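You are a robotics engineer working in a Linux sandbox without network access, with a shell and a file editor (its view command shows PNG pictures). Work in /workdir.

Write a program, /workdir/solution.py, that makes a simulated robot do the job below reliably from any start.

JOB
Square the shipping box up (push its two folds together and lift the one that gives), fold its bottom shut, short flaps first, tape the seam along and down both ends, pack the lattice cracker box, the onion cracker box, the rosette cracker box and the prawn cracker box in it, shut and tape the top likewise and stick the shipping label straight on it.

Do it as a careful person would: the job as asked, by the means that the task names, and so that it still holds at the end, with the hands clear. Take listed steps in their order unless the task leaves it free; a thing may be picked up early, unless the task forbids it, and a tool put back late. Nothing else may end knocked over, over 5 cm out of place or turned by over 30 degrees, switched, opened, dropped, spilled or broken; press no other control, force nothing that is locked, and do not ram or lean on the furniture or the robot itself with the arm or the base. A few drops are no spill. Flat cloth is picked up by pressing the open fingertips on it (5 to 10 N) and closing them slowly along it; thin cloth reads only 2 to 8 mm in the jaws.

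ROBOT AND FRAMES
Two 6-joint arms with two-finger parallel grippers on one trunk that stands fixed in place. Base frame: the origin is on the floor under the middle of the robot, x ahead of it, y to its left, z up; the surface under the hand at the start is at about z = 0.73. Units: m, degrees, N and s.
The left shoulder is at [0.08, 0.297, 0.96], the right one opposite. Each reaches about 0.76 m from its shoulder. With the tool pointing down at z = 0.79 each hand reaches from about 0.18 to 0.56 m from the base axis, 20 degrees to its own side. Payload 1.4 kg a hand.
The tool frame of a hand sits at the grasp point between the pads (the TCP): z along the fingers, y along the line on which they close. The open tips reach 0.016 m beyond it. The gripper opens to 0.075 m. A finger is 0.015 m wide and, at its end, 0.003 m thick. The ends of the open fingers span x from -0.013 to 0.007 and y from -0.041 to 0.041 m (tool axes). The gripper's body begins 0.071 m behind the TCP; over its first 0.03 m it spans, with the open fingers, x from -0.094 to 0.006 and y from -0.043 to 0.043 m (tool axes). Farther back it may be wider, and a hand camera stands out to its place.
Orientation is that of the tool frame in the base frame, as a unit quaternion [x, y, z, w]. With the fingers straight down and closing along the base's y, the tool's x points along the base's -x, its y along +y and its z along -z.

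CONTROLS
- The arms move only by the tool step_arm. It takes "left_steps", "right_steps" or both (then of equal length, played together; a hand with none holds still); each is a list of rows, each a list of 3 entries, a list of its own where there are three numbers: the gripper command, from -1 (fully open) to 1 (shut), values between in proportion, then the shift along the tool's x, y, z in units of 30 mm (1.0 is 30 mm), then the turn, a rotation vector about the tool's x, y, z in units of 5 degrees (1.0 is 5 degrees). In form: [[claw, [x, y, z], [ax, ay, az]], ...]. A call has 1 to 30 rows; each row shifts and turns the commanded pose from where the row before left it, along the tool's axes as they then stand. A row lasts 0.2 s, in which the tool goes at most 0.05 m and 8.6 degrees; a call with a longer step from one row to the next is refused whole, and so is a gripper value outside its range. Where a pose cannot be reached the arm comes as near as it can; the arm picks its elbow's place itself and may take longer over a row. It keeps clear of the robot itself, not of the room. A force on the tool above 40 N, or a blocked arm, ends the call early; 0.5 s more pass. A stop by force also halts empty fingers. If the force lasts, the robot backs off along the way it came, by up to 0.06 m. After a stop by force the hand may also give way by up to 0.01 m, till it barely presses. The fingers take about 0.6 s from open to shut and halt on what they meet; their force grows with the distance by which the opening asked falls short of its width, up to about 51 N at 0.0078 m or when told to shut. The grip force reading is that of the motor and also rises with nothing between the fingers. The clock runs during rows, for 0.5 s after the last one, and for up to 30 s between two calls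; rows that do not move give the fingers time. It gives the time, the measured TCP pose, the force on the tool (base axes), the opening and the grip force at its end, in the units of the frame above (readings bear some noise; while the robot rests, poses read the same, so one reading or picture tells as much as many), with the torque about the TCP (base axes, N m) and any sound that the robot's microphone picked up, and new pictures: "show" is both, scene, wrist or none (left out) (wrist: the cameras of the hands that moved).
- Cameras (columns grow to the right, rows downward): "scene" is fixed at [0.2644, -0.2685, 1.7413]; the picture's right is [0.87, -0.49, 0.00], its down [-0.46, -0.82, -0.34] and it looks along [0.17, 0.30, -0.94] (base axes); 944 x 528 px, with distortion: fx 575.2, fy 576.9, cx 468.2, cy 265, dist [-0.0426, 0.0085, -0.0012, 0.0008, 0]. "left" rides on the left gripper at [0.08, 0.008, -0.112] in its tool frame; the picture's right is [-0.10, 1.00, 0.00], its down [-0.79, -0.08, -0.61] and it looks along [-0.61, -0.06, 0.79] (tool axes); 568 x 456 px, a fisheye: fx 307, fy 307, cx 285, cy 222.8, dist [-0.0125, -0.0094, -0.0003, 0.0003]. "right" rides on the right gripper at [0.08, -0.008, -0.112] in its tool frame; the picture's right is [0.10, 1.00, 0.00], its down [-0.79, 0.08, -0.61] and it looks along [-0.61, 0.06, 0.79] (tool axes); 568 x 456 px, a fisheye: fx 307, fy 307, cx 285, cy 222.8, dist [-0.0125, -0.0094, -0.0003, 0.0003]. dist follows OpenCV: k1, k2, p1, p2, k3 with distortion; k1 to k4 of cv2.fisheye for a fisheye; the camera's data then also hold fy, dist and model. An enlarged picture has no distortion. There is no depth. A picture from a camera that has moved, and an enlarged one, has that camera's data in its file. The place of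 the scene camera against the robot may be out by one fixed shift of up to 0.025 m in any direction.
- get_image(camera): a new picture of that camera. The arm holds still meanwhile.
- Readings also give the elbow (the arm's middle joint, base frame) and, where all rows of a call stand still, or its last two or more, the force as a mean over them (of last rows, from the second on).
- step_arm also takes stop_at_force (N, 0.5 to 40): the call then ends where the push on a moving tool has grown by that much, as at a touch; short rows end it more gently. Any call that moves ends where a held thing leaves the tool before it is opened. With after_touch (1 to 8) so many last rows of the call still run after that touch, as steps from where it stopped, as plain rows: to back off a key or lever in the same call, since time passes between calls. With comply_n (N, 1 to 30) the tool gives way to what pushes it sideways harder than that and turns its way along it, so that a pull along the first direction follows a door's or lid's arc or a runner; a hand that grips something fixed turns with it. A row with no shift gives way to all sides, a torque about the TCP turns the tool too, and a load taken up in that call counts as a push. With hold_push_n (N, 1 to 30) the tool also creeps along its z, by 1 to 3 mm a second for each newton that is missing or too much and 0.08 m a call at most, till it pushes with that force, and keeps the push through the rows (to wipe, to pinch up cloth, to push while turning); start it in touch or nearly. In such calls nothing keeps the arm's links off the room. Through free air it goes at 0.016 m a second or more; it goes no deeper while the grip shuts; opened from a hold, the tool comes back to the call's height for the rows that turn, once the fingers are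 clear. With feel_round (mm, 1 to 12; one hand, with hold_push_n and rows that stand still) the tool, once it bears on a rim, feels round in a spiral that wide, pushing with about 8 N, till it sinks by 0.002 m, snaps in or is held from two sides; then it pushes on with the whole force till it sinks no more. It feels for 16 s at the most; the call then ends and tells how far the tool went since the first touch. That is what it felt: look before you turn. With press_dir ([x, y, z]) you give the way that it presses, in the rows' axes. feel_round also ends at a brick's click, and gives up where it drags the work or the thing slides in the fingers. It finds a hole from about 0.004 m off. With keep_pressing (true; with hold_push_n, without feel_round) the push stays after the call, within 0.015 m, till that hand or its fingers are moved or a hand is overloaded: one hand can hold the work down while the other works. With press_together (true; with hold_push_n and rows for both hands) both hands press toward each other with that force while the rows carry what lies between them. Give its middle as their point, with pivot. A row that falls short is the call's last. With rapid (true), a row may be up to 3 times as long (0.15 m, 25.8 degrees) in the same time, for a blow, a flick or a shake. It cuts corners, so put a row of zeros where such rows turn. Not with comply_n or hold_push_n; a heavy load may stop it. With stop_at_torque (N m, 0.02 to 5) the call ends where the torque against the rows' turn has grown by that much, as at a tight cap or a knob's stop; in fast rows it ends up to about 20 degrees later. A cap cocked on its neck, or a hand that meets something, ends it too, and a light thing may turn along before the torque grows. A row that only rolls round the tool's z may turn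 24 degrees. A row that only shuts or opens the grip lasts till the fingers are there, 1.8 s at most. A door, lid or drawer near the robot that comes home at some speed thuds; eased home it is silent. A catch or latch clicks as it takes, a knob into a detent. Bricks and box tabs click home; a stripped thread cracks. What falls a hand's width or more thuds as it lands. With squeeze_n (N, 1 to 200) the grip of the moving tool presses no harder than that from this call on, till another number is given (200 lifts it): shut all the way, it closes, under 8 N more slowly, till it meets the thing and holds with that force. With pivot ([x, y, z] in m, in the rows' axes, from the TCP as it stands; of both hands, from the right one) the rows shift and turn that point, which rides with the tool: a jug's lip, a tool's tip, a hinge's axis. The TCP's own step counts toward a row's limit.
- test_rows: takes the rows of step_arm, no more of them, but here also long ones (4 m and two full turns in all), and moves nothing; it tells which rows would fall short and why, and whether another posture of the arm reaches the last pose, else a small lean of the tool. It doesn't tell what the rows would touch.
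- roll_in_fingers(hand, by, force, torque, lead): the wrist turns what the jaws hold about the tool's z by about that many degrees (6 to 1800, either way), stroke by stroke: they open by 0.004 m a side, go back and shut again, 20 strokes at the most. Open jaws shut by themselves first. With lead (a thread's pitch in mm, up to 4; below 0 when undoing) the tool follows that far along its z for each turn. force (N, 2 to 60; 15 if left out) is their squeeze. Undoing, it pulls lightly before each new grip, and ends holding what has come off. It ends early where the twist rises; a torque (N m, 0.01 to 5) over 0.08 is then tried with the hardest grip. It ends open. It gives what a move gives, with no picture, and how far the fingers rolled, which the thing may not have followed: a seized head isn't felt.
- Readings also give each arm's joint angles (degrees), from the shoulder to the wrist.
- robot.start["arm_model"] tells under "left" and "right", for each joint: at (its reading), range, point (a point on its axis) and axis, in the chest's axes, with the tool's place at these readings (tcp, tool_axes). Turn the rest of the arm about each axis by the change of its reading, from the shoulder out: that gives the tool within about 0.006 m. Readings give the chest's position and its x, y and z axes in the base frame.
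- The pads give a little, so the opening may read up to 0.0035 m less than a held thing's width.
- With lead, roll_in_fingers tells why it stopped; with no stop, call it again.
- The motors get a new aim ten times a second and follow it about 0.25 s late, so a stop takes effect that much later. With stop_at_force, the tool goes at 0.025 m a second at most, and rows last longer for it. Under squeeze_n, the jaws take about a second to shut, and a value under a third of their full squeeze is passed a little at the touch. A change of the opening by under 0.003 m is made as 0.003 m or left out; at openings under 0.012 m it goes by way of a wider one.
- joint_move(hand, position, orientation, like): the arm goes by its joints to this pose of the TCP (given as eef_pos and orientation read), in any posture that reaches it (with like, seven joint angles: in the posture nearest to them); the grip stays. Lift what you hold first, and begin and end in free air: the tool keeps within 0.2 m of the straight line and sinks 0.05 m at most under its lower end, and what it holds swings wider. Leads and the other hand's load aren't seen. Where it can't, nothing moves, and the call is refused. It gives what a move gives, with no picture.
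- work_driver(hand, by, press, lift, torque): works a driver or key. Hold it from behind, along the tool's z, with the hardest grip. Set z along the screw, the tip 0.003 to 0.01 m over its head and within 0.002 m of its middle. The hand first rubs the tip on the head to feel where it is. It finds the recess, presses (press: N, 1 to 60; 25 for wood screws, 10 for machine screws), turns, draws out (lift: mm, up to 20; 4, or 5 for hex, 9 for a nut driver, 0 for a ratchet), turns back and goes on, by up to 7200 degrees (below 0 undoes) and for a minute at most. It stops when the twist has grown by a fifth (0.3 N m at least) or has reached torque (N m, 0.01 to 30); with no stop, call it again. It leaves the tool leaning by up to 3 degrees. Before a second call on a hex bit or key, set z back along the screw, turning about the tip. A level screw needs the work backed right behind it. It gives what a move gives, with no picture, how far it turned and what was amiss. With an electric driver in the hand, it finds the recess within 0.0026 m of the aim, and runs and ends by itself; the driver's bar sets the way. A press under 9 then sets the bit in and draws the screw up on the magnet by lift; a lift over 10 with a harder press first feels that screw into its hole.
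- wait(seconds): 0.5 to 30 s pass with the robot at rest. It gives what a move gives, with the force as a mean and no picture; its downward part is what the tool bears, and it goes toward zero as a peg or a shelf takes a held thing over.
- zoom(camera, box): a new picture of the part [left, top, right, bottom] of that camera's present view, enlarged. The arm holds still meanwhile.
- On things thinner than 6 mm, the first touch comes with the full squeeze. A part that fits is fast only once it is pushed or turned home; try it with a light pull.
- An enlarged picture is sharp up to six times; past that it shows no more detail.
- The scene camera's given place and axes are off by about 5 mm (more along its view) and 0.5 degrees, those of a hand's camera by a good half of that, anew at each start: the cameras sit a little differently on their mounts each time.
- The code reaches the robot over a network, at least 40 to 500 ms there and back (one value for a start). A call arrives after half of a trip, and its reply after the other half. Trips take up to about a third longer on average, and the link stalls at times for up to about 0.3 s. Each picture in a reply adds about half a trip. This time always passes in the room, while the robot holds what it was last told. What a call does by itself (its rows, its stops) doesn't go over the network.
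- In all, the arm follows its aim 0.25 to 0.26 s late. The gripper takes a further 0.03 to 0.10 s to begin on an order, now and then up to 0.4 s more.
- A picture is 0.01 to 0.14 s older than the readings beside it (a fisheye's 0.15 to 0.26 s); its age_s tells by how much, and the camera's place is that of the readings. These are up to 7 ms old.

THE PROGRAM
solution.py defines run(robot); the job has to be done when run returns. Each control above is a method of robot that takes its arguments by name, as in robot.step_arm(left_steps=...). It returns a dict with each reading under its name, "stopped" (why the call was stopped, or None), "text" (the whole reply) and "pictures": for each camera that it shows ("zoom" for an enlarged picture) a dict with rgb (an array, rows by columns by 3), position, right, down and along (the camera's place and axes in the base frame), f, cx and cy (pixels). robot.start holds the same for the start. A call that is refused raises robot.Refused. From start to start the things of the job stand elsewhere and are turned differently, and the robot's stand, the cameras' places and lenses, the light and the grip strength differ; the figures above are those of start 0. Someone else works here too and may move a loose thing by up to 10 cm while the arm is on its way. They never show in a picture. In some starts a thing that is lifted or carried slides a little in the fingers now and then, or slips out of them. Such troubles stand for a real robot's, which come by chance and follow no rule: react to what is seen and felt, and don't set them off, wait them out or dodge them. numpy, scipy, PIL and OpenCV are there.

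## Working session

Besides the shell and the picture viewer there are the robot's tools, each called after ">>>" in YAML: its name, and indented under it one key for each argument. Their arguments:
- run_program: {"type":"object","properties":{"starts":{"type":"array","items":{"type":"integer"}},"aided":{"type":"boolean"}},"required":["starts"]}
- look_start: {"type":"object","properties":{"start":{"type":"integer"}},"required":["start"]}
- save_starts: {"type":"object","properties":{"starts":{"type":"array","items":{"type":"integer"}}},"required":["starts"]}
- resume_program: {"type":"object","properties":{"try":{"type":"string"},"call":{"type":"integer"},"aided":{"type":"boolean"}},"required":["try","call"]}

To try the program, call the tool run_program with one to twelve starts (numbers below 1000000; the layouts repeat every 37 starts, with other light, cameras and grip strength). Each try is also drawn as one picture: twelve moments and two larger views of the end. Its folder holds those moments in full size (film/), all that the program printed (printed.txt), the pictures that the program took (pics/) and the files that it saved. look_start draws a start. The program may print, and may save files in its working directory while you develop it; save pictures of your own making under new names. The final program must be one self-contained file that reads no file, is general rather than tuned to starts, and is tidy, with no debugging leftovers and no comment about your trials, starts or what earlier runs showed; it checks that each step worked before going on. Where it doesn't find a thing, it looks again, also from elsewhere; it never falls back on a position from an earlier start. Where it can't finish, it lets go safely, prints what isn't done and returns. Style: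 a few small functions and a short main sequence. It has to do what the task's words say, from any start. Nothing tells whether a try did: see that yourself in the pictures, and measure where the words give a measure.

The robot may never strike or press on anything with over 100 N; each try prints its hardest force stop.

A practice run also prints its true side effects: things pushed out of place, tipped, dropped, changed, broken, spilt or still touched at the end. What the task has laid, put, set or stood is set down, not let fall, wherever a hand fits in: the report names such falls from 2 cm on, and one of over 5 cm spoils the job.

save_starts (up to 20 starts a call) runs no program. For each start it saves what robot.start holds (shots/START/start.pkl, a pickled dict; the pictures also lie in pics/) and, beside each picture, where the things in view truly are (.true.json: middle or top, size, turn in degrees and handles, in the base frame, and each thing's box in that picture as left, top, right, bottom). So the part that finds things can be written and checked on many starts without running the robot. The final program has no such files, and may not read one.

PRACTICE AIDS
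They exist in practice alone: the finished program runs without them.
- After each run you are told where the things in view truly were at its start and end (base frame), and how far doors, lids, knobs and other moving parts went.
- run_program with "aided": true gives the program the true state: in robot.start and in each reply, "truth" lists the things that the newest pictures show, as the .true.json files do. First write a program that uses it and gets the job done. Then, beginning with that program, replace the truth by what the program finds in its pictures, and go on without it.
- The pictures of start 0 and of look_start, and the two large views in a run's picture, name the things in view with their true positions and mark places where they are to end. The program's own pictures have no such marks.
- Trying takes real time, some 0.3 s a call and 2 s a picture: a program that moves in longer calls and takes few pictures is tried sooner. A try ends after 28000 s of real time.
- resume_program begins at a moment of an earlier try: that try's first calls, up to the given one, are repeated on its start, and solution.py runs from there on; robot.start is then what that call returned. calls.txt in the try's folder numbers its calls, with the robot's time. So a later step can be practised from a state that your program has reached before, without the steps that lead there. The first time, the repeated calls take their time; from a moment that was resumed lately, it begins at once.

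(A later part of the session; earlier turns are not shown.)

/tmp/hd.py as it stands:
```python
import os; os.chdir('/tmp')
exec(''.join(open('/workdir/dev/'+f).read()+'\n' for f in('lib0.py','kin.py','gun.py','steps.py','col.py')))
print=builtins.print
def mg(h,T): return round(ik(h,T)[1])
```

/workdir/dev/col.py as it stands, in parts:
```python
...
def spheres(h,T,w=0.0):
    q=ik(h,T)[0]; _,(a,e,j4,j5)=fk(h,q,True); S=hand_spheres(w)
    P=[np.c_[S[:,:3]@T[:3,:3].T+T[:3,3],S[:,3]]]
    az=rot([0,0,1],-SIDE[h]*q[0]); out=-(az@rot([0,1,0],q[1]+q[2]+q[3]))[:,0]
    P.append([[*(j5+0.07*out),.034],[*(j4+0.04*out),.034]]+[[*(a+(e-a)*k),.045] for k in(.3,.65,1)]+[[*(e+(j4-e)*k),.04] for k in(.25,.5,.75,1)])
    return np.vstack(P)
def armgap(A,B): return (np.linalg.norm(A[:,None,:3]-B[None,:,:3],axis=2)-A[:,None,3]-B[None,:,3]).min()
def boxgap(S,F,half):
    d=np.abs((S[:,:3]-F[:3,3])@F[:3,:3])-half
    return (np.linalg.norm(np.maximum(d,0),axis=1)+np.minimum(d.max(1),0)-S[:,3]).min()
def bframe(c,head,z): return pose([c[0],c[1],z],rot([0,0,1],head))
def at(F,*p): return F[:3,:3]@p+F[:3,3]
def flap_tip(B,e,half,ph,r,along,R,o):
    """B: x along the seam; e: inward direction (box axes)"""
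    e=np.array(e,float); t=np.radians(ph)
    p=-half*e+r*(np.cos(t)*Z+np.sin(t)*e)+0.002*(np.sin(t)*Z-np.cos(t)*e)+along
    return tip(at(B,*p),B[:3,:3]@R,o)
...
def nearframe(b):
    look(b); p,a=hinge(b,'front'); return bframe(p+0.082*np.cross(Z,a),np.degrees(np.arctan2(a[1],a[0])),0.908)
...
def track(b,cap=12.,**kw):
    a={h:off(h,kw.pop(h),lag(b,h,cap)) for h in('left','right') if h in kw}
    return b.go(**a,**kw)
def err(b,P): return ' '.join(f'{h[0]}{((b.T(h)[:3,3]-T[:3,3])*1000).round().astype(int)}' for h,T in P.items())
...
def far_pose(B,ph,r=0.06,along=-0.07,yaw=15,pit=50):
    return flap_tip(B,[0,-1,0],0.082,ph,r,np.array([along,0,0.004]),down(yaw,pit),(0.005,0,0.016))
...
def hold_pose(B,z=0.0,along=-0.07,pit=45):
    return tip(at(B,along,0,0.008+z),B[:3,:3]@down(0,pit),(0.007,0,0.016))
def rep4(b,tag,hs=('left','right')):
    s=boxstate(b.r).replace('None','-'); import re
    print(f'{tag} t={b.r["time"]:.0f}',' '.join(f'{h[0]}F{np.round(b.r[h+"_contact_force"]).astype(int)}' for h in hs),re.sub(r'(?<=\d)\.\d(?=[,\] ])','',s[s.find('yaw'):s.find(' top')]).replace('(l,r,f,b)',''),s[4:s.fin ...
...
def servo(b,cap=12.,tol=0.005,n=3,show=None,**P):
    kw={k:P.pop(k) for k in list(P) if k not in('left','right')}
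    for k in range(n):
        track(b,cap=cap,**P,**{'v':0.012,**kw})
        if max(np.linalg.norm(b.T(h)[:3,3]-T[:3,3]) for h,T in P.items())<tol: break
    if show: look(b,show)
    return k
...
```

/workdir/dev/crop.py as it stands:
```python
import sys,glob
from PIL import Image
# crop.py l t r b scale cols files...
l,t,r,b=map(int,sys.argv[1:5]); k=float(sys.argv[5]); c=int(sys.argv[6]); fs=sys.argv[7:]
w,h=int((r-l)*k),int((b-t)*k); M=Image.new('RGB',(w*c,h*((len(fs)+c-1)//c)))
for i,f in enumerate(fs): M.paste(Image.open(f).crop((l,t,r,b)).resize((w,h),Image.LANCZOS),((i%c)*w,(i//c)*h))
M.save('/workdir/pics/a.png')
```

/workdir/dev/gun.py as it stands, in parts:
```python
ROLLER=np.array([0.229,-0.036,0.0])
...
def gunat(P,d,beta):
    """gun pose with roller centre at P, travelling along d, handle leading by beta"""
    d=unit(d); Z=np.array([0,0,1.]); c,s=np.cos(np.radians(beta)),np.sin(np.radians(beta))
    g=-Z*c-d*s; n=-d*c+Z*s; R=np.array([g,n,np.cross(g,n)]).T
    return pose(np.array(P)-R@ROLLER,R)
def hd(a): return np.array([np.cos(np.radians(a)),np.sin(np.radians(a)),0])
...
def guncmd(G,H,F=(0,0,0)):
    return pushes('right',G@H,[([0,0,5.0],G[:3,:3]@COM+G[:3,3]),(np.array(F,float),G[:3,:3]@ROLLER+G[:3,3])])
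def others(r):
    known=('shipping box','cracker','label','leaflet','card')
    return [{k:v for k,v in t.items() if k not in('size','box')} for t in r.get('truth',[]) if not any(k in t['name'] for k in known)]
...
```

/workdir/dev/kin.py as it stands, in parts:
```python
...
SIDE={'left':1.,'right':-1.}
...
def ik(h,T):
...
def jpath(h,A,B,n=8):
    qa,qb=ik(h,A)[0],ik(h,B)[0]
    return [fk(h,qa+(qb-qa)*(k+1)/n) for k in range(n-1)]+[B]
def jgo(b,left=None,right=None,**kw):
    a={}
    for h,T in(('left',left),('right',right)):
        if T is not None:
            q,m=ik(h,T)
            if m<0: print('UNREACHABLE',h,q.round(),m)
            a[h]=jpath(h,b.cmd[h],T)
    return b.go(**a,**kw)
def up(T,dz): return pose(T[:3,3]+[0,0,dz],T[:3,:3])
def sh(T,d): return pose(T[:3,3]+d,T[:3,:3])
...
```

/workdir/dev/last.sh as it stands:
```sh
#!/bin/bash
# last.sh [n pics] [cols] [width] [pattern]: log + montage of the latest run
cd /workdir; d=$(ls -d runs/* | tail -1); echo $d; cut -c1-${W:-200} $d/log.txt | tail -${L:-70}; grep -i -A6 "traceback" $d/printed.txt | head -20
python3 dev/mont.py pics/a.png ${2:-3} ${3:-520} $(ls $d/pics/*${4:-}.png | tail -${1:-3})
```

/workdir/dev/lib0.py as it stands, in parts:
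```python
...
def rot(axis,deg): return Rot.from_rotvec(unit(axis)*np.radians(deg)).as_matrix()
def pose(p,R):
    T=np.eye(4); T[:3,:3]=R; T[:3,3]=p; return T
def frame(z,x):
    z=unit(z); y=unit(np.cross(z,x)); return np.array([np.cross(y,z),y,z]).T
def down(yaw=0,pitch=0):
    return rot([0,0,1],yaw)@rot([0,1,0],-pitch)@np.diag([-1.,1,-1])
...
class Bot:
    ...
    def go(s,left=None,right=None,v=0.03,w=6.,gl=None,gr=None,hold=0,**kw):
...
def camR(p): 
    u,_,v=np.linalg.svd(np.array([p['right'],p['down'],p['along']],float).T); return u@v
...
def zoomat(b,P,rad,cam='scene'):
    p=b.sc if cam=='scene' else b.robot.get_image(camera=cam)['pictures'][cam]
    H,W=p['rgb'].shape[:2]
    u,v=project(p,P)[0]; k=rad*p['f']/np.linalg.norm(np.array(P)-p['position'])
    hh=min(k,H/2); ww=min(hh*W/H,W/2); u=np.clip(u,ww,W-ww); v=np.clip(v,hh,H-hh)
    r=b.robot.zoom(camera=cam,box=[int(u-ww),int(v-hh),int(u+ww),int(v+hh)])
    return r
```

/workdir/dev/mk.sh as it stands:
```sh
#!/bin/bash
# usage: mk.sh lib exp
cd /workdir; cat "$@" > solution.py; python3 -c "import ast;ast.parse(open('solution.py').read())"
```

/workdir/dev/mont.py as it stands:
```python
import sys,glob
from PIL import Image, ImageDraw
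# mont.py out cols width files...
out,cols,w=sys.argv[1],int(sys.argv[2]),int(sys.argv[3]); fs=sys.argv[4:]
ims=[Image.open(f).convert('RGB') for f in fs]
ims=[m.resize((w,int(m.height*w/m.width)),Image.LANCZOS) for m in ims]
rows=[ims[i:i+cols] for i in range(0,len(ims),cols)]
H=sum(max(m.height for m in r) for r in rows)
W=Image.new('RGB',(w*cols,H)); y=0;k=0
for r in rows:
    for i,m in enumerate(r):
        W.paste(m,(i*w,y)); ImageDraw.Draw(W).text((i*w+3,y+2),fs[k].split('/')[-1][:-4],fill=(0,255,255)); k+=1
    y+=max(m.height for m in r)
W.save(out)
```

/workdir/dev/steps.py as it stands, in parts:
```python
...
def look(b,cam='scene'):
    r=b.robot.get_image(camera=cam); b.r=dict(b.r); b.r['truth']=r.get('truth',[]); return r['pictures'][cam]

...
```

```bash
cd /workdir && W=200 dev/last.sh 1; d=$(ls -d runs/* | tail -1); python3 dev/crop.py 400 120 800 460 0.8 4 $(ls $d/pics/*.png | tail -4)
```

```text
runs/049_start25
pushed t=121 lF[-1  9  0] rF[  2 -14   7] yaw -86 tilt 90 wall 84 bot [-1, 154, 1, -1] [0.381, -0.087, 0.861] 
unwedged t=124 lF[0 2 0] rF[ 1  0 -2] yaw -86 tilt 90 wall 84 bot [-1, 154, 1, -1] [0.379, -0.089, 0.862] 
0.0027
swap t=135 lF[ 1 -1  0] rF[2 0 2] yaw -87 tilt 90 wall 85 bot [-1, 145, -0, -1] [0.379, -0.09, 0.861] 
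ff l[ 2 -2 13] r[ 3 -8  0] t=156 lF[-3 -1  1] rF[0 3 1] yaw -88 tilt 90 wall 91 bot [169, 93, -0, -1] [0.382, -0.096, 0.861] 
back t=160 lF[ 2 -1  1] rF[ 0 -1  2] yaw -87 tilt 90 wall 87 bot [95, 93, -0, -1] [0.379, -0.09, 0.863] 
ready t=171 lF[-1  1  0] rF[0 1 1] yaw -93 tilt 90 wall 87 bot [95, 93, -0, -0] [0.367, -0.088, 0.861] 
0,0 2 l[4 2 1] r[-4 -3 -3] t=174 lF[4 0 2] rF[-3 -2  1] yaw -92 tilt 90 wall 87 bot [95, 93, 8, 11] [0.368, -0.089, 0.862] 
15,15 1 l[1 3 3] r[-2 -3 -2] t=177 lF[6 1 5] rF[-2 -2  1] yaw -88 tilt 90 wall 87 bot [95, 93, 12, 18] [0.372, -0.091, 0.862] 
30,30 2 l[ 4 -2  2] r[-2  2  0] t=180 lF[7 0 2] rF[-8 -1  1] yaw -84 tilt 90 wall 87 bot [95, 93, 13, 33] [0.386, -0.102, 0.861] 
45,45 2 l[12  0  9] r[-1  0 -1] t=184 lF[ 6 -2  1] rF[-7  0  2] yaw -85 tilt 90 wall 87 bot [91, 93, 34, 37] [0.386, -0.099, 0.861] 
70,35 0 l[11 -1 18] r[ 9  0 -2] t=186 lF[ 6 -1  4] rF[-8 -1  0] yaw -85 tilt 90 wall 87 bot [91, 93, 33, 59] [0.385, -0.099, 0.861] 
95,35 2 l[-4  1 -5] r[ 3 -1  0] t=190 lF[0 0 1] rF[0 1 1] yaw -86 tilt 90 wall 87 bot [104, 93, 14, 37] [0.409, -0.097, 0.861] 
60,35 0 l[  0   4 -19] r[ 1 -1 -1] t=192 lF[-3  0 -1] rF[1 1 0] yaw -86 tilt 90 wall 87 bot [96, 93, 14, 34] [0.409, -0.097, 0.861] 
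35,70 0 l[ 2 -2  7] r[-6  2  5] t=194 lF[-3  1 -1] rF[ 0 -1  1] yaw -85 tilt 90 wall 87 bot [96, 93, 15, 34] [0.425, -0.098, 0.861] 
35,95 1 l[0 1 2] r[ 1 -1 -3] t=196 lF[-2  0  0] rF[0 0 1] yaw -86 tilt 90 wall 87 bot [95, 93, 16, 34] [0.448, -0.096, 0.861] 
30,50 0 l[-3  0  4] r[  2  -6 -13] t=198 lF[1 0 1] rF[ 0 -1  0] yaw -86 tilt 90 wall 87 bot [95, 93, 16, 34] [0.448, -0.096, 0.861] 
-5,0 0 l[ 0 -1  1] r[-1 -1  4] t=200 lF[-6  2 -2] rF[-1  1 -1] yaw -86 tilt 90 wall 87 bot [95, 93, 16, 34] [0.448, -0.096, 0.861] 
```

```bash
cd /workdir && cat >> dev/col.py <<'EOF'
def panels(B,l=0,r=0,n=0,f=0):
    o=[(B@pose([0,0,-0.047],np.eye(3)),np.array([0.112,0.082,0.05]))]
    for ph,e,half,w,z in((l,[1,0,0],0.11,0.076,0),(r,[-1,0,0],0.11,0.076,0),(n,[0,1,0],0.082,0.107,0.004),(f,[0,-1,0],0.082,0.107,0.004)):
        e=np.array(e,float); t=np.radians(ph); u=np.cos(t)*Z+np.sin(t)*e
        o.append((B@pose(-half*e+z*Z+0.04*u,frame(u,np.cross(Z,e))),np.array([w,0.002,0.04])))
    return o
def bodygap(h,T,w,pan):
    S=spheres(h,T,w); keep=[i for i in range(len(S)) if i not in(0,1,2,3,9,10,11,12)]
    return round(1000*min(boxgap(S[keep],F,hf) for F,hf in pan))
def long_poses(B,ph):
    I=lambda x,y: np.interp(ph,x,y)
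    L=far_pose(B,ph,r=I([0,45],[0.06,0.052]),along=I([35,75],[-0.03,-0.06]),yaw=I([-20,45],[24,8]),pit=I([0,60],[52,50]))
    R=flap_tip(B,[0,1,0],0.082,ph,I([0,45],[0.056,0.052]),np.array([I([35,75],[-0.02,0.03]),0,0.004]),down(90,I([0,60],[22,42])),(I([30,90],[-0.013,0.007]),0,0.016))
    return dict(left=L,right=R)
def fold_long(b,B):
    a,c=B[:3,0],B[:3,1]; S=lambda ph: long_poses(B,ph); L=S(-25)['left']; R=S(0)['right']
    b.go(gr=-0.2,hold=2); U=sh(b.cmd['right'],0.05*Z+0.03*a)
    b.go(right=U,v=0.02,show='scene'); rep4(b,'off'); jgo(b,left=sh(L,-0.06*a+0.05*Z),right=sh(R,-0.05*c+0.05*Z),gl=1)
    b.go(left=L,right=sh(R,-0.025*c),gr=-1,show='scene'); rep4(b,'ready')
    for ph in(0,15,28,40,52,64,78,94):
        P=S(ph); k=servo(b,cap=14,n=3,**P,show='scene' if ph in(40,94) else None); rep4(b,f'{ph} {k} {err(b,P)}')
    P=[S(70),S(45),S(20)]
    b.go(**{h:[p[h] for p in P]+[up(P[-1][h],0.04)] for h in SIDE},v=0.015,show='scene'); rep4(b,'rest')
EOF
python3 - <<'EOF'
exec(open('/tmp/hd.py').read())
B=bframe((0.46,-0.09),-87,0.908)
for ph in(-25,0,15,28,40,52,64,78,94):
    P=long_poses(B,ph); pan=panels(B,92,92,max(ph-8,0),max(ph-8,0))
    print(ph,mg('left',P['left']),mg('right',P['right']),round(1000*armgap(spheres('left',P['left']),spheres('right',P['right'],0.075))),bodygap('left',P['left'],0,pan),bodygap('right',P['right'],0.075,pan))
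EOF
grep -n " 1\(59\|60\|61\)\.[0-9]" runs/049_start25/calls.txt | cut -c1-150
```

```text
-25 19 31 73 14 48
0 26 29 55 23 46
15 29 36 54 21 43
28 31 43 47 16 50
40 34 50 38 15 55
52 38 58 40 17 57
64 44 62 47 23 56
78 49 60 58 29 53
94 52 59 56 35 46
85:85 159.5 s step_arm
86:86 160.0 s get_image
```

```bash
cd /workdir && cat > dev/e26.py <<'EOF'
def run(robot):
    b=Bot(robot,'049_start25')
    fold_long(b,nearframe(b))
    jgo(b,right=pose([0.25,-0.38,1.0],down(0,20))); B=nearframe(b); rep4(b,'roof')
    b.go(left=hold_pose(B,0.085),gl=-1); track(b,left=hold_pose(B,0.075),show='both')
    for z in(0.05,0.03,0.012,-0.002):
        P=dict(left=hold_pose(B,z)); servo(b,cap=16,**P,show='scene'); rep4(b,f'hold {z} {err(b,P)}',['left'])
    look(b,'left'); look(b,'right'); print(others(b.r))
EOF
dev/mk.sh dev/lib0.py dev/kin.py dev/gun.py dev/steps.py dev/col.py dev/e26.py
```

```text
(no output)
```

>>> resume_program:
  try: "049_start25"
  call: 85
  aided: true

```text
start 25: the program ran to its end; ended at 225 s after 52 calls; force stops 0; side effects: order carton back bottom is still touched; order carton front bottom is still touched; picture: runs/050_start25/film.png
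truly, at the start (base frame, m): shipping box middle [0.487, -0.078, 0.732], turned -96.0 degrees; lattice cracker box middle [0.438, 0.198, 0.749], turned -59.0 degrees; shipping box inside top [0.443, -0.074, 0.813], turned -96.0 degrees; onion cracker box middle [0.428, 0.38, 0.749], turned -116.0 degrees; rosette cracker box middle [0.608, 0.143, 0.749], turned 148.0 degrees; prawn cracker box middle [0.547, 0.274, 0.749], turned -74.0 degrees; shipping label middle [0.665, 0.283, 0.805], turned -54.0 degrees; shipping box left bottom flap middle [0.403, -0.04, 0.738], turned to 0.0 degrees (shut 90.0, open 0.0); shipping box front bottom flap middle [0.396, -0.069, 0.732], turned to 0.0 degrees (shut 90.0, open 0.0); shipping box back bottom flap middle [0.381, -0.229, 0.741], turned to 0.0 degrees (shut 90.0, open 0.0); shipping box left wall middle [0.49, -0.048, 0.738], turned to 2.0 degrees (shut 90.0, open 0.0); shipping box back wall middle [0.472, -0.238, 0.741], turned to 178.0 degrees (shut 90.0, open 0.0); label feeder middle [0.686, 0.298, 0.767], turned -54.0 degrees; shipping box left top flap middle [0.577, -0.057, 0.738], turned to 0.0 degrees (shut 90.0, open 0.0); shipping box front top flap middle [0.578, -0.087, 0.732], turned to 0.0 degrees (shut 90.0, open 0.0); shipping box back top flap middle [0.562, -0.247, 0.741], turned to 0.0 degrees (shut 90.0, open 0.0)
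truly, at the end (base frame, m): shipping box middle [0.391, -0.121, 0.861], turned -73.0 degrees; lattice cracker box middle [0.438, 0.198, 0.749], turned -59.0 degrees; shipping box inside top [0.469, -0.098, 0.906], turned -73.0 degrees; onion cracker box middle [0.428, 0.38, 0.749], turned -116.0 degrees; rosette cracker box middle [0.612, 0.147, 0.749], turned 149.0 degrees; prawn cracker box middle [0.547, 0.274, 0.749], turned -74.0 degrees; shipping label middle [0.665, 0.283, 0.805], turned -54.0 degrees; shipping box left bottom flap middle [0.448, -0.033, 0.907], turned to 91.6 degrees (shut 90.0, open 0.0); shipping box left wall middle [0.438, 0.006, 0.861], turned to 87.6 degrees (shut 90.0, open 0.0); shipping box back bottom flap middle [0.512, -0.092, 0.921], turned to 77.3 degrees (shut 90.0, open 0.0); shipping box front bottom flap middle [0.43, -0.11, 0.918], turned to 82.0 degrees (shut 90.0, open 0.0); shipping box back wall middle [0.55, -0.08, 0.861], turned to 92.4 degrees (shut 90.0, open 0.0); shipping box right bottom flap middle [0.493, -0.169, 0.906], turned to 93.8 degrees (shut 90.0, open 0.0); shipping box left top flap middle [0.438, 0.007, 0.774], turned to -1.1 degrees (shut 90.0, open 0.0); shipping box back top flap middle [0.55, -0.08, 0.77], turned to -0.5 degrees (shut 90.0, open 0.0); shipping box front top flap middle [0.392, -0.121, 0.77], turned to 0.6 degrees (shut 90.0, open 0.0)
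truly, parts that move: shipping box left bottom flap turns from 90 (shut) to 0 (open) degrees: 0 at the start, -1.1 to 169.8 on the way, 91.6 at the end; shipping box front bottom flap turns from 90 (shut) to 0 (open) degrees: 0 at the start, -1.5 to 89.2 on the way, 82 at the end; shipping box back bottom flap turns from 90 (shut) to 0 (open) degrees: 0 at the start, -1.4 to 77.3 on the way, 77.3 at the end; shipping box left wall turns from 90 (shut) to 0 (open) degrees: 2 at the start, 2 to 92.3 on the way, 87.6 at the end; shipping box back wall turns from 90 (shut) to 0 (open) degrees: 178 at the start, 87.7 to 178 on the way, 92.4 at the end; shipping box left top flap turns from 90 (shut) to 0 (open) degrees: 0 at the start, -1.2 to 0 on the way, -1.1 at the end; shipping box front top flap turns from 90 (shut) to 0 (open) degrees: 0 at the start, -4.6 to 2.5 on the way, 0.6 at the end; shipping box back top flap turns from 90 (shut) to 0 (open) degrees: 0 at the start, -1.4 to 5.8 on the way, -0.5 at the end
```

```bash
cd /workdir && W=260 dev/last.sh 1; d=$(ls -d runs/* | tail -1); ls $d/pics/*.png | wc -l; python3 dev/mont.py pics/a.png 3 520 $(ls $d/pics/*.png | tail -3)
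```

```text
runs/050_start25
off t=164 lF[ 1 -1  0] rF[-3  1 -2] yaw -87 tilt 90 wall 87 bot [95, 93, -0, -1] [0.379, -0.089, 0.861] 
ready t=171 lF[-3  1  0] rF[1 2 1] yaw -87 tilt 90 wall 87 bot [95, 93, -0, 0] [0.378, -0.089, 0.861] 
0 2 l[1 0 2] r[-2 -1 -3] t=175 lF[1 1 2] rF[0 1 1] yaw -86 tilt 90 wall 87 bot [95, 93, 4, 9] [0.372, -0.089, 0.861] 
15 1 l[3 0 4] r[-3  0 -1] t=177 lF[ 8 -1  5] rF[-2  1  2] yaw -85 tilt 90 wall 87 bot [95, 93, 11, 16] [0.372, -0.089, 0.862] 
28 2 l[1 0 1] r[-5 -1 -3] t=181 lF[5 0 4] rF[-7 -1  1] yaw -85 tilt 90 wall 87 bot [95, 93, 11, 30] [0.381, -0.089, 0.861] 
40 2 l[10 -1  7] r[5 4 4] t=184 lF[3 0 0] rF[-6  2  3] yaw -85 tilt 90 wall 87 bot [91, 93, 30, 32] [0.385, -0.088, 0.861] 
52 2 l[10 -5 14] r[4 2 3] t=188 lF[ 6 -2  4] rF[-3  4  3] yaw -84 tilt 90 wall 92 bot [91, 93, 46, 36] [0.382, -0.101, 0.861] 
64 2 l[13 -5 18] r[3 1 4] t=192 lF[ 5 -2  5] rF[-5  4  4] yaw -79 tilt 90 wall 92 bot [91, 93, 54, 43] [0.391, -0.114, 0.861] 
78 2 l[15 -7 23] r[ 7 -3  3] t=195 lF[ 4 -2  6] rF[-2  2  7] yaw -72 tilt 90 wall 92 bot [91, 93, 70, 51] [0.403, -0.13, 0.861] 
94 2 l[11 -3 20] r[ 2 -3  0] t=198 lF[1 1 8] rF[0 1 6] yaw -72 tilt 90 wall 92 bot [91, 93, 89, 76] [0.401, -0.131, 0.861] 
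rest t=202 lF[-2  0  0] rF[-2 -1 -2] yaw -73 tilt 90 wall 87 bot [91, 93, 49, 40] [0.39, -0.122, 0.861] 
roof t=206 lF[-4  2 -1] rF[1 0 1] yaw -73 tilt 90 wall 87 bot [91, 93, 49, 40] [0.39, -0.122, 0.861] 
hold 0.05 l[3 1 3] t=211 lF[ 4 -2  1] yaw -73 tilt 90 wall 87 bot [91, 93, 49, 42] [0.39, -0.122, 0.861] 
hold 0.03 l[ 2 -3  7] t=215 lF[-2  1  3] yaw -73 tilt 90 wall 87 bot [91, 93, 58, 53] [0.391, -0.121, 0.861] 
hold 0.012 l[ 4 -5  7] t=219 lF[-1  1  7] yaw -73 tilt 90 wall 87 bot [91, 93, 74, 69] [0.391, -0.121, 0.861] 
hold -0.002 l[ 6 -4 14] t=223 lF[ 0  0 11] yaw -73 tilt 90 wall 87 bot [91, 93, 82, 77] [0.391, -0.121, 0.861] 
[]
17
```

View /workdir/pics/a.png

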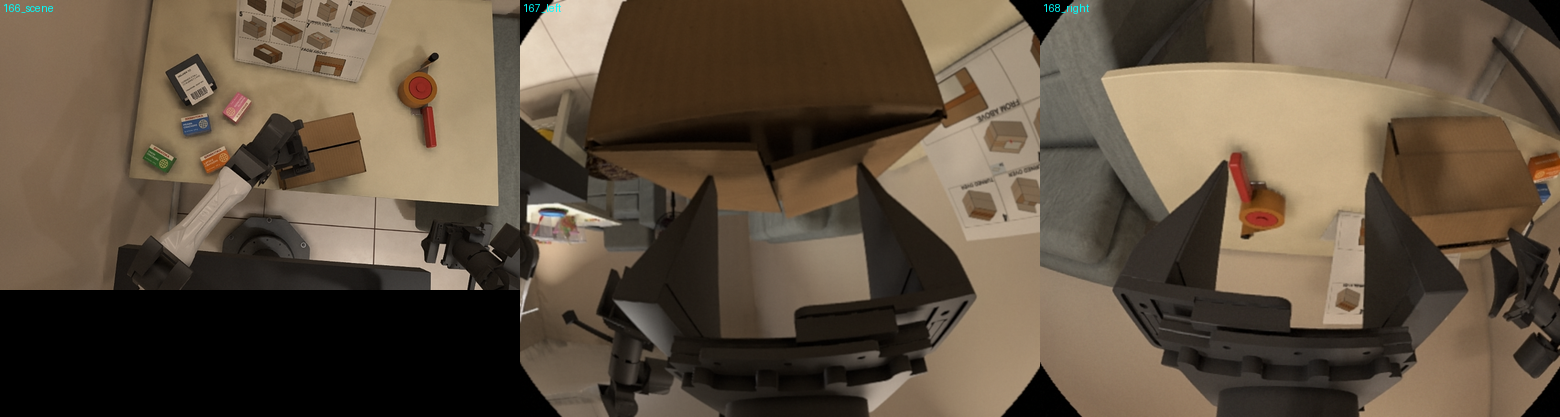

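```bash
cd /workdir
cat > /tmp/t4.py <<'EOF'
exec(open('/tmp/hd.py').read())
def load(f):
    p=json.load(open(f+'.json')); p['rgb']=np.array(Image.open(f+'.png').convert('RGB')); return p
def ray(p,uv):
    uv=np.atleast_2d(uv).astype(float); K=np.array([[p['f'],0,p['cx']],[0,p.get('fy',p['f']),p['cy']],[0,0,1]])
    if p.get('model')=='fisheye': n=cv2.fisheye.undistortPoints(uv[:,None],K,np.array(p['dist']))[:,0]
    else: n=cv2.undistortPoints(uv[:,None],K,np.array(p.get('dist',[0]*5),float))[:,0]
    return np.c_[n,np.ones(len(n))]@camR(p).T
def onz(p,uv,z):
    d=ray(p,uv); return p['position']+d*((z-p['position'][2])/d[:,2:3])
for f in('166_scene','168_right'):
    p=load('/workdir/runs/050_start25/pics/'+f); I=p['rgb'].astype(int)
    m=((I[...,0]>2.2*I[...,1])&(I[...,0]>90)&(I[...,2]<I[...,1]*1.4)).astype(np.uint8)
    n,l,st,ce=cv2.connectedComponentsWithStats(m)
    for i in range(1,n):
        if st[i,4]>150:
            P=onz(p,np.argwhere(l==i)[:,::-1],0.778); r=cv2.minAreaRect((P[:,:2]*1000).astype(np.float32)); print(f,st[i],np.round(r[0]),np.round(r[1]),round(r[2]))
    if f=='166_scene':
        print('pink',onz(p,[[430,194]],0.768),'true .612,.147')
EOF
python3 /tmp/t4.py; cat dev/gunshape.py | head -30; tail -3 runs/050_start25/calls.txt; grep " 20[5-6]\.[0-9]" runs/050_start25/calls.txt
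```

```text
166_scene [ 742  139   42   42 1276] [ 725. -428.] [76. 74.] 4
166_scene [ 771  194   21   74 1091] [ 599. -460.] [130.  31.] 6
pink [[0.614  0.1557 0.768 ]] true .612,.147
168_right [207 168  24  53 588] [ 544. -473.] [142.  26.] 6
168_right [225 231  35  17 432] [ 684. -442.] [68. 67.] 50
import sys; sys.path.insert(0,'dev')
from cam import *
import json
from PIL import Image
p=json.load(open('runs/003_start1/pics/006_zoom.json'))
R=camR(p); t=np.array(p['position'])
def bp(u,v,z):
    d=R@[(u-p['cx'])/p['f'],(v-p['cy'])/p['f'],1]; return t+d*(z-t[2])/d[2]
pts={'roller':(502,69,0.786),'roller_r':(519,69,0.786),'blade_tip':(470,93,0.784),'blade_in':(485,101,0.784),'roll':(451,231,0.784),'roll_r':(528,231,0.784),'hub_r':(504,231,0.785),'h0a':(474,311,0.775),'h0b':(514,306,0.775),'h1a':(513,493,0.775),'h1b':(553,488,0.775),'plate':(425,343,0.733),'plate2':(468,335,0.733),'plate3':(478,112,0.733),'plate4':(445,110,0.733)}
P={k:bp(*v) for k,v in pts.items()}
h0=(P['h0a']+P['h0b'])/2; h1=(P['h1a']+P['h1b'])/2; g=(h0-h1)/np.linalg.norm(h0-h1); n=np.array([-g[1],g[0],0]); o=(h0+h1)/2
print('yaw',np.degrees(np.arctan2(g[1],g[0])),o)
for k,v in P.items(): print(k,np.round([(v-o)@g,(v-o)@n],4))
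135 223.6 s get_image
136 224.1 s get_image
137 224.6 s get_image
118 206.4 s step_arm
119 206.8 s get_image
```

```bash
cd /workdir && cat >> dev/gun.py <<'EOF'
H1=pose([0.025,0,-0.004],down(0,40)); H2=pose([0.04,0,-0.004],down(180,-6))
def gunpose(x,y,yaw): return pose([x,y,0.759],rot([0,0,1],yaw))
def grab(b,G,H):
    T=G@H; A=sh(T,-0.07*T[:3,2]); jgo(b,right=up(A,0.04),gr=-1); b.go(right=[A,up(T,0.003)],v=0.02); servo(b,right=T,n=2,tol=0.003)
    b.go(gr=1,hold=3); print('grab',b.r['right_grip_width'],err(b,dict(right=T)))
def setdown(b,G,H):
    b.go(right=[guncmd(up(G,0.03),H),guncmd(up(G,-0.005),H),up(G@H,-0.003)],v=0.012); b.go(gr=-1,hold=3); T=b.T('right'); b.go(right=sh(T,-0.07*T[:3,2]+0.02*Z))
def regrip(b,G,G2):
    grab(b,G,H1); b.go(right=guncmd(up(G,0.05),H1),v=0.012); jgo(b,right=guncmd(up(G2,0.05),H1),w=4); setdown(b,G2,H1); look(b)
    grab(b,G2,H2); b.go(right=guncmd(up(G2,0.15),H2),v=0.012,show='scene')
def roller(b,H=H2):
    G=b.T('right')@np.linalg.inv(H); return G[:3,:3]@ROLLER+G[:3,3]
EOF
cat > dev/e27.py <<'EOF'
def run(robot):
    b=Bot(robot,'050_start25'); B=nearframe(b); a=B[:3,0]
    b.go(left=up(b.cmd['left'],-0.025),show='scene'); rep4(b,'hold')
    regrip(b,gunpose(0.597,-0.468,4.5),gunpose(0.44,-0.43,58))
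    S=gunat(at(B,0.17,0,0.06),-a,-25)
    jgo(b,right=guncmd(S,H2),w=4,show='both'); print((roller(b)-B[:3,3])@B[:3,:3])
    b.go(right=guncmd(gunat(at(B,0.15,0,-0.045),-a,-25),H2),v=0.015,show='scene'); print((roller(b)-B[:3,3])@B[:3,:3]); rep4(b,'near')
    zoomat(b,at(B,0.12,0,0),0.12)
EOF
dev/mk.sh dev/lib0.py dev/kin.py dev/gun.py dev/steps.py dev/col.py dev/e27.py
python3 - <<'EOF'
exec(open('/tmp/hd.py').read())
G=gunpose(0.597,-0.468,4.5);G2=gunpose(0.44,-0.43,58); B=bframe((0.469,-0.098),-73,0.908); a=B[:3,0]
for T in(G@H1,up(sh(G@H1,-0.07*(G@H1)[:3,2]),0.04),guncmd(up(G,0.05),H1),guncmd(up(G2,0.05),H1),G2@H1,G2@H2,up(G2@H2,0.11),guncmd(up(G2,0.15),H2),guncmd(gunat(at(B,0.17,0,0.06),-a,-25),H2),guncmd(gunat(at(B,0.15,0,-0.045),-a,-25),H2)): q,m=ik('right',T); print(q.round(),round(m))
P=jpath('right',guncmd(up(G2,0.15),H2),guncmd(gunat(at(B,0.17,0,0.06),-a,-25),H2))
for T in P: G=T@np.linalg.inv(H2); print((at(G,*ROLLER)-B[:3,3])@B[:3,:3])
EOF
```

```text
[-19.  61.  71.  11.  75. -19.] 42
[-22.  42.  83.  18.  74. -21.] 54
[-19.  53.  68.  12.  73. -19.] 39
[-26.  35. 100.  37.  46. -82.] 36
[-26.  43. 103.  29.  50. -82.] 36
[-22.  44. 100.  35.  84. 100.] 18
[-22.  32.  92.  56.  84. 100.] 18
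[-22.  28.  85.  63.  80. 100.] 18
[-22.   5. 103. -19.  49.  22.] 47
[-19.  11. 122. -44.  51.  22.] 44
[0.1576 0.0824 0.0732]
[0.1341 0.0705 0.101 ]
[0.1154 0.0521 0.1157]
[0.105  0.0323 0.118 ]
[0.1056 0.0161 0.111 ]
[0.1186 0.0072 0.1   ]
[0.1437 0.0075 0.092 ]
[0.1784 0.0167 0.0937]
```

>>> resume_program:
  try: "050_start25"
  call: 137
  aided: true

```text
start 25: the program ran to its end; ended at 280 s after 23 calls; force stops 0; side effects: order carton back bottom is still touched; order carton front bottom is still touched; order gun is still touched; picture: runs/051_start25/film.png
truly, at the start (base frame, m): shipping box middle [0.487, -0.078, 0.732], turned -96.0 degrees; lattice cracker box middle [0.438, 0.198, 0.749], turned -59.0 degrees; shipping box inside top [0.443, -0.074, 0.813], turned -96.0 degrees; onion cracker box middle [0.428, 0.38, 0.749], turned -116.0 degrees; rosette cracker box middle [0.608, 0.143, 0.749], turned 148.0 degrees; prawn cracker box middle [0.547, 0.274, 0.749], turned -74.0 degrees; shipping label middle [0.665, 0.283, 0.805], turned -54.0 degrees; shipping box left bottom flap middle [0.403, -0.04, 0.738], turned to 0.0 degrees (shut 90.0, open 0.0); shipping box front bottom flap middle [0.396, -0.069, 0.732], turned to 0.0 degrees (shut 90.0, open 0.0); shipping box back bottom flap middle [0.381, -0.229, 0.741], turned to 0.0 degrees (shut 90.0, open 0.0); shipping box left wall middle [0.49, -0.048, 0.738], turned to 2.0 degrees (shut 90.0, open 0.0); shipping box back wall middle [0.472, -0.238, 0.741], turned to 178.0 degrees (shut 90.0, open 0.0); label feeder middle [0.686, 0.298, 0.767], turned -54.0 degrees; shipping box left top flap middle [0.577, -0.057, 0.738], turned to 0.0 degrees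 (shut 90.0, open 0.0); shipping box front top flap middle [0.578, -0.087, 0.732], turned to 0.0 degrees (shut 90.0, open 0.0); shipping box back top flap middle [0.562, -0.247, 0.741], turned to 0.0 degrees (shut 90.0, open 0.0)
truly, at the end (base frame, m): shipping box middle [0.392, -0.122, 0.861], turned -73.0 degrees; lattice cracker box middle [0.438, 0.198, 0.749], turned -59.0 degrees; shipping box inside top [0.47, -0.098, 0.906], turned -73.0 degrees; onion cracker box middle [0.428, 0.38, 0.749], turned -116.0 degrees; rosette cracker box middle [0.612, 0.147, 0.749], turned 149.0 degrees; prawn cracker box middle [0.547, 0.274, 0.749], turned -74.0 degrees; shipping label middle [0.665, 0.283, 0.805], turned -54.0 degrees; shipping box left bottom flap middle [0.449, -0.033, 0.907], turned to 91.6 degrees (shut 90.0, open 0.0); shipping box back bottom flap middle [0.512, -0.092, 0.918], turned to 81.2 degrees (shut 90.0, open 0.0); red tape gun middle [0.539, -0.35, 0.984], turned 99.0 degrees; shipping box left wall middle [0.439, 0.006, 0.861], turned to 87.6 degrees (shut 90.0, open 0.0); shipping box front bottom flap middle [0.431, -0.11, 0.912], turned to 90.3 degrees (shut 90.0, open 0.0); shipping box back wall middle [0.551, -0.08, 0.861], turned to 92.4 degrees (shut 90.0, open 0.0); shipping box right bottom flap middle [0.494, -0.169, 0.906], turned to 93.8 degrees (shut 90.0, open 0.0); shipping box left top flap middle [0.439, 0.007, 0.774], turned to -1.1 degrees (shut 90.0, open 0.0); shipping box back top flap middle [0.551, -0.08, 0.77], turned to 0.2 degrees (shut 90.0, open 0.0)
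truly, parts that move: shipping box left bottom flap turns from 90 (shut) to 0 (open) degrees: 0 at the start, 0 to 95.5 on the way, 91.6 at the end; shipping box front bottom flap turns from 90 (shut) to 0 (open) degrees: 0 at the start, -0.7 to 90.3 on the way, 90.3 at the end; shipping box back bottom flap turns from 90 (shut) to 0 (open) degrees: 0 at the start, -1.3 to 88.8 on the way, 81.2 at the end; shipping box left wall turns from 90 (shut) to 0 (open) degrees: 2 at the start, 2 to 92.3 on the way, 87.6 at the end; shipping box back wall turns from 90 (shut) to 0 (open) degrees: 178 at the start, 87.7 to 178 on the way, 92.4 at the end; shipping box left top flap turns from 90 (shut) to 0 (open) degrees: 0 at the start, -1.2 to 0 on the way, -1.1 at the end; shipping box front top flap turns from 90 (shut) to 0 (open) degrees: 0 at the start, -1.2 to 2.5 on the way, -1.2 at the end; shipping box back top flap turns from 90 (shut) to 0 (open) degrees: 0 at the start, -1.4 to 5.8 on the way, 0.2 at the end
```

```bash
cd /workdir && W=260 dev/last.sh 1; d=$(ls -d runs/* | tail -1); ls $d/pics/*.png | tail -9;  python3 dev/mont.py pics/a.png 2 700 $(ls $d/pics/*.png | tail -8 | grep -v right | sed -n '2p;3p;6p;7p')
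```

```text
runs/051_start25
hold t=227 lF[-3  5 16] rF[0 0 0] yaw -73 tilt 90 wall 87 bot [91, 93, 90, 88] [0.394, -0.121, 0.861] 
grab 0.0219 r[5 0 0]
grab 0.0219 r[-1  1 -1]
[0.1686 0.0009 0.0622]
[ 0.1519 -0.0006 -0.0342]
near t=279 lF[ 0  0 11] rF[ 1 -2 -2] yaw -73 tilt 90 wall 87 bot [91, 93, 90, 81] [0.392, -0.122, 0.861] 
runs/051_start25/pics/174_scene.png
runs/051_start25/pics/175_scene.png
runs/051_start25/pics/176_scene.png
runs/051_start25/pics/187_scene.png
runs/051_start25/pics/194_scene.png
runs/051_start25/pics/196_right.png
runs/051_start25/pics/196_scene.png
runs/051_start25/pics/197_scene.png
runs/051_start25/pics/198_zoom.png
```

View /workdir/pics/a.png

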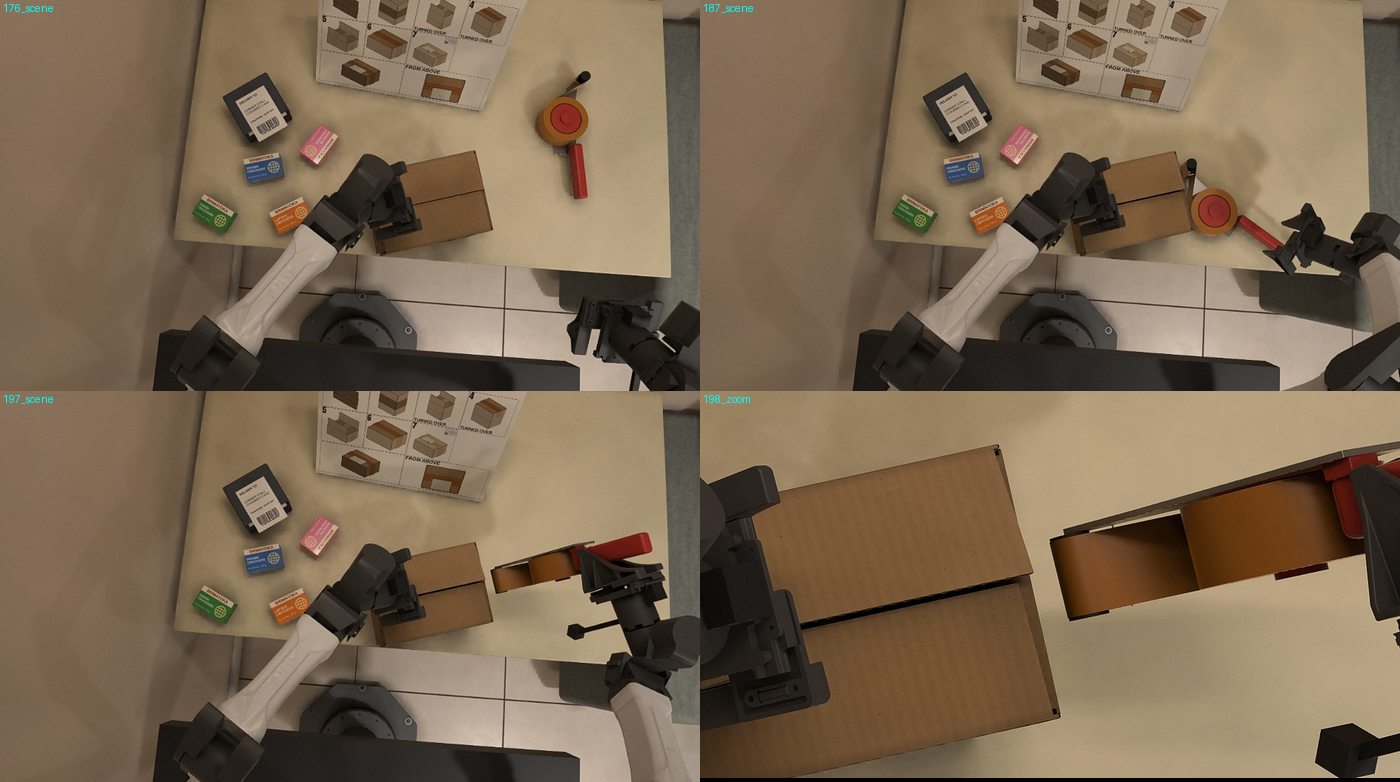

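```bash
cd /workdir
cat > dev/e27.py <<'EOF'
def run(robot):
    b=Bot(robot,'051_start25'); B=nearframe(b); a=B[:3,0]
    def G(x,z,beta,fa,fz): return guncmd(gunat(at(B,x,0,z),-a,beta),H2,fa*a+fz*Z)
    def rp(tag): rep4(b,f'{tag} {((roller(b)-B[:3,3])@B[:3,:3]*1000).round()} {b.r.get("sound","")}'); print('   ',[(o['name'],o.get('centre')) for o in others(b.r)])
    b.go(left=up(b.cmd['left'],-0.02))
    for x,z,be,fa,fz in((0.14,-0.058,-25,0,0),(0.124,-0.058,-25,-4,0),(0.124,-0.03,-25,-4,0),(0.124,0.0,-22,-4,0),(0.118,0.018,-18,-3,-3),(0.095,0.021,-10,-2,-6),(0.05,0.021,0,-2,-7),(0.02,0.021,0,-2,-7)):
        b.go(right=G(x,z,be,fa,fz),v=0.008,hold=1,show='scene'); rp(f'{x},{z}')
    zoomat(b,at(B,0.06,0,0),0.12)
EOF
dev/mk.sh dev/lib0.py dev/kin.py dev/gun.py dev/steps.py dev/col.py dev/e27.py; tail -2 runs/051_start25/calls.txt
```

```text
159 278.8 s step_arm
160 279.3 s zoom
```

>>> resume_program:
  try: "051_start25"
  call: 159
  aided: true

```text
start 25: the program ran to its end; ended at 299 s after 12 calls; force stops 0; side effects: order carton back bottom is still touched; order carton front bottom is still touched; order gun is still touched; picture: runs/052_start25/film.png
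truly, at the start (base frame, m): shipping box middle [0.487, -0.078, 0.732], turned -96.0 degrees; lattice cracker box middle [0.438, 0.198, 0.749], turned -59.0 degrees; shipping box inside top [0.443, -0.074, 0.813], turned -96.0 degrees; onion cracker box middle [0.428, 0.38, 0.749], turned -116.0 degrees; rosette cracker box middle [0.608, 0.143, 0.749], turned 148.0 degrees; prawn cracker box middle [0.547, 0.274, 0.749], turned -74.0 degrees; shipping label middle [0.665, 0.283, 0.805], turned -54.0 degrees; shipping box left bottom flap middle [0.403, -0.04, 0.738], turned to 0.0 degrees (shut 90.0, open 0.0); shipping box front bottom flap middle [0.396, -0.069, 0.732], turned to 0.0 degrees (shut 90.0, open 0.0); shipping box back bottom flap middle [0.381, -0.229, 0.741], turned to 0.0 degrees (shut 90.0, open 0.0); shipping box left wall middle [0.49, -0.048, 0.738], turned to 2.0 degrees (shut 90.0, open 0.0); shipping box back wall middle [0.472, -0.238, 0.741], turned to 178.0 degrees (shut 90.0, open 0.0); label feeder middle [0.686, 0.298, 0.767], turned -54.0 degrees; shipping box left top flap middle [0.577, -0.057, 0.738], turned to 0.0 degrees (shut 90.0, open 0.0); shipping box front top flap middle [0.578, -0.087, 0.732], turned to 0.0 degrees (shut 90.0, open 0.0); shipping box back top flap middle [0.562, -0.247, 0.741], turned to 0.0 degrees (shut 90.0, open 0.0)
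truly, at the end (base frame, m): shipping box middle [0.389, -0.119, 0.861], turned -74.0 degrees; lattice cracker box middle [0.438, 0.198, 0.749], turned -59.0 degrees; shipping box inside top [0.468, -0.096, 0.906], turned -74.0 degrees; onion cracker box middle [0.428, 0.38, 0.749], turned -116.0 degrees; rosette cracker box middle [0.612, 0.147, 0.749], turned 149.0 degrees; prawn cracker box middle [0.547, 0.274, 0.749], turned -74.0 degrees; shipping label middle [0.665, 0.283, 0.805], turned -54.0 degrees; shipping box left bottom flap middle [0.447, -0.032, 0.907], turned to 91.6 degrees (shut 90.0, open 0.0); shipping box back bottom flap middle [0.512, -0.09, 0.927], turned to 68.6 degrees (shut 90.0, open 0.0); red tape gun middle [0.497, -0.231, 1.071], turned -75.0 degrees; shipping box front bottom flap middle [0.428, -0.108, 0.912], turned to 90.3 degrees (shut 90.0, open 0.0); shipping box left wall middle [0.437, 0.008, 0.861], turned to 87.6 degrees (shut 90.0, open 0.0); shipping box back wall middle [0.548, -0.08, 0.861], turned to 92.4 degrees (shut 90.0, open 0.0); shipping box right bottom flap middle [0.49, -0.168, 0.906], turned to 93.7 degrees (shut 90.0, open 0.0); shipping box left top flap middle [0.437, 0.009, 0.774], turned to -1.1 degrees (shut 90.0, open 0.0); shipping box back top flap middle [0.548, -0.08, 0.77], turned to -0.6 degrees (shut 90.0, open 0.0)
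truly, parts that move: shipping box left bottom flap turns from 90 (shut) to 0 (open) degrees: 0 at the start, 0 to 91.6 on the way, 91.6 at the end; shipping box front bottom flap turns from 90 (shut) to 0 (open) degrees: 0 at the start, 0 to 90.3 on the way, 90.3 at the end; shipping box back bottom flap turns from 90 (shut) to 0 (open) degrees: 0 at the start, 0 to 88.8 on the way, 68.6 at the end; shipping box left wall turns from 90 (shut) to 0 (open) degrees: 2 at the start, 2 to 87.7 on the way, 87.6 at the end; shipping box back wall turns from 90 (shut) to 0 (open) degrees: 178 at the start, 92.3 to 178 on the way, 92.4 at the end; shipping box left top flap turns from 90 (shut) to 0 (open) degrees: 0 at the start, -1.1 to 0 on the way, -1.1 at the end; shipping box front top flap turns from 90 (shut) to 0 (open) degrees: 0 at the start, -1.2 to 0.6 on the way, -1.2 at the end; shipping box back top flap turns from 90 (shut) to 0 (open) degrees: 0 at the start, -0.6 to 1.4 on the way, -0.6 at the end
```

```bash
cd /workdir && W=260 dev/last.sh 1 | grep -v "^ *\[\]"; d=$(ls -d runs/* | tail -1); python3 dev/crop.py 440 130 800 370 1.1 4 $(ls $d/pics/*scene.png | tail -8)
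```

```text
runs/052_start25
0.14,-0.058 [141.  -0. -47.]  t=283 lF[ 0  1 14] rF[ 0  0 -3] yaw -73 tilt 90 wall 87 bot [91, 93, 90, 68] [0.392, -0.122, 0.861] 
    [('red tape gun', [0.536, -0.341, 0.973])]
0.124,-0.058 [119.  -1. -52.]  t=285 lF[ 0  2 15] rF[ 2 -5 -3] yaw -73 tilt 90 wall 87 bot [91, 93, 90, 68] [0.392, -0.122, 0.861] 
    [('red tape gun', [0.533, -0.326, 0.963])]
0.124,-0.03 [119.  -4. -31.]  t=287 lF[ 0  1 14] rF[ 0 -4 -6] yaw -73 tilt 90 wall 87 bot [91, 93, 90, 68] [0.392, -0.122, 0.861] 
    [('red tape gun', [0.53, -0.326, 0.985])]
0.124,0.0 [118.  -3.  -3.]  t=289 lF[ 0  0 15] rF[ 1 -5 -6] yaw -73 tilt 90 wall 87 bot [91, 93, 90, 68] [0.392, -0.122, 0.861] 
    [('red tape gun', [0.529, -0.321, 1.019])]
0.118,0.018 [116.  -9.   4.]  t=291 lF[ 1  1 13] rF[ 1 -2 -4] yaw -73 tilt 90 wall 87 bot [91, 93, 90, 68] [0.392, -0.122, 0.861] 
    [('red tape gun', [0.524, -0.309, 1.035])]
0.095,0.021 [107.  -7.   8.]  t=293 lF[ 0  1 14] rF[ 2 -4  2] yaw -73 tilt 90 wall 87 bot [91, 93, 90, 68] [0.392, -0.122, 0.861] 
    [('red tape gun', [0.516, -0.279, 1.054])]
0.05,0.021 [105.  -6.   6.]  t=297 lF[ 0  1 15] rF[ 4 -7  0] yaw -73 tilt 90 wall 87 bot [91, 93, 90, 68] [0.391, -0.122, 0.861] 
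    [('red tape gun', [0.503, -0.241, 1.069])]
0.02,0.021 [100.  -8.   6.]  t=299 lF[-1  1 14] rF[ 2 -8  0] yaw -74 tilt 90 wall 87 bot [91, 93, 90, 68] [0.389, -0.119, 0.861] 
    [('red tape gun', [0.497, -0.231, 1.071])]
```

```bash
cd /workdir && d=$(ls -d runs/* | tail -1); python3 dev/mont.py pics/a.png 1 900 $(ls $d/pics/*zoom.png | tail -1); grep -n "" $d/calls.txt | tail -12 | cut -c1-100
```

```text
160:160 279.5 s get_image
161:161 280.0 s get_image
162:162 281.2 s step_arm
163:163 282.6 s step_arm
164:164 285.1 s step_arm
165:165 287.1 s step_arm
166:166 289.3 s step_arm
167:167 290.9 s step_arm
168:168 293.3 s step_arm
169:169 296.6 s step_arm
170:170 298.6 s step_arm
171:171 299.0 s zoom
```

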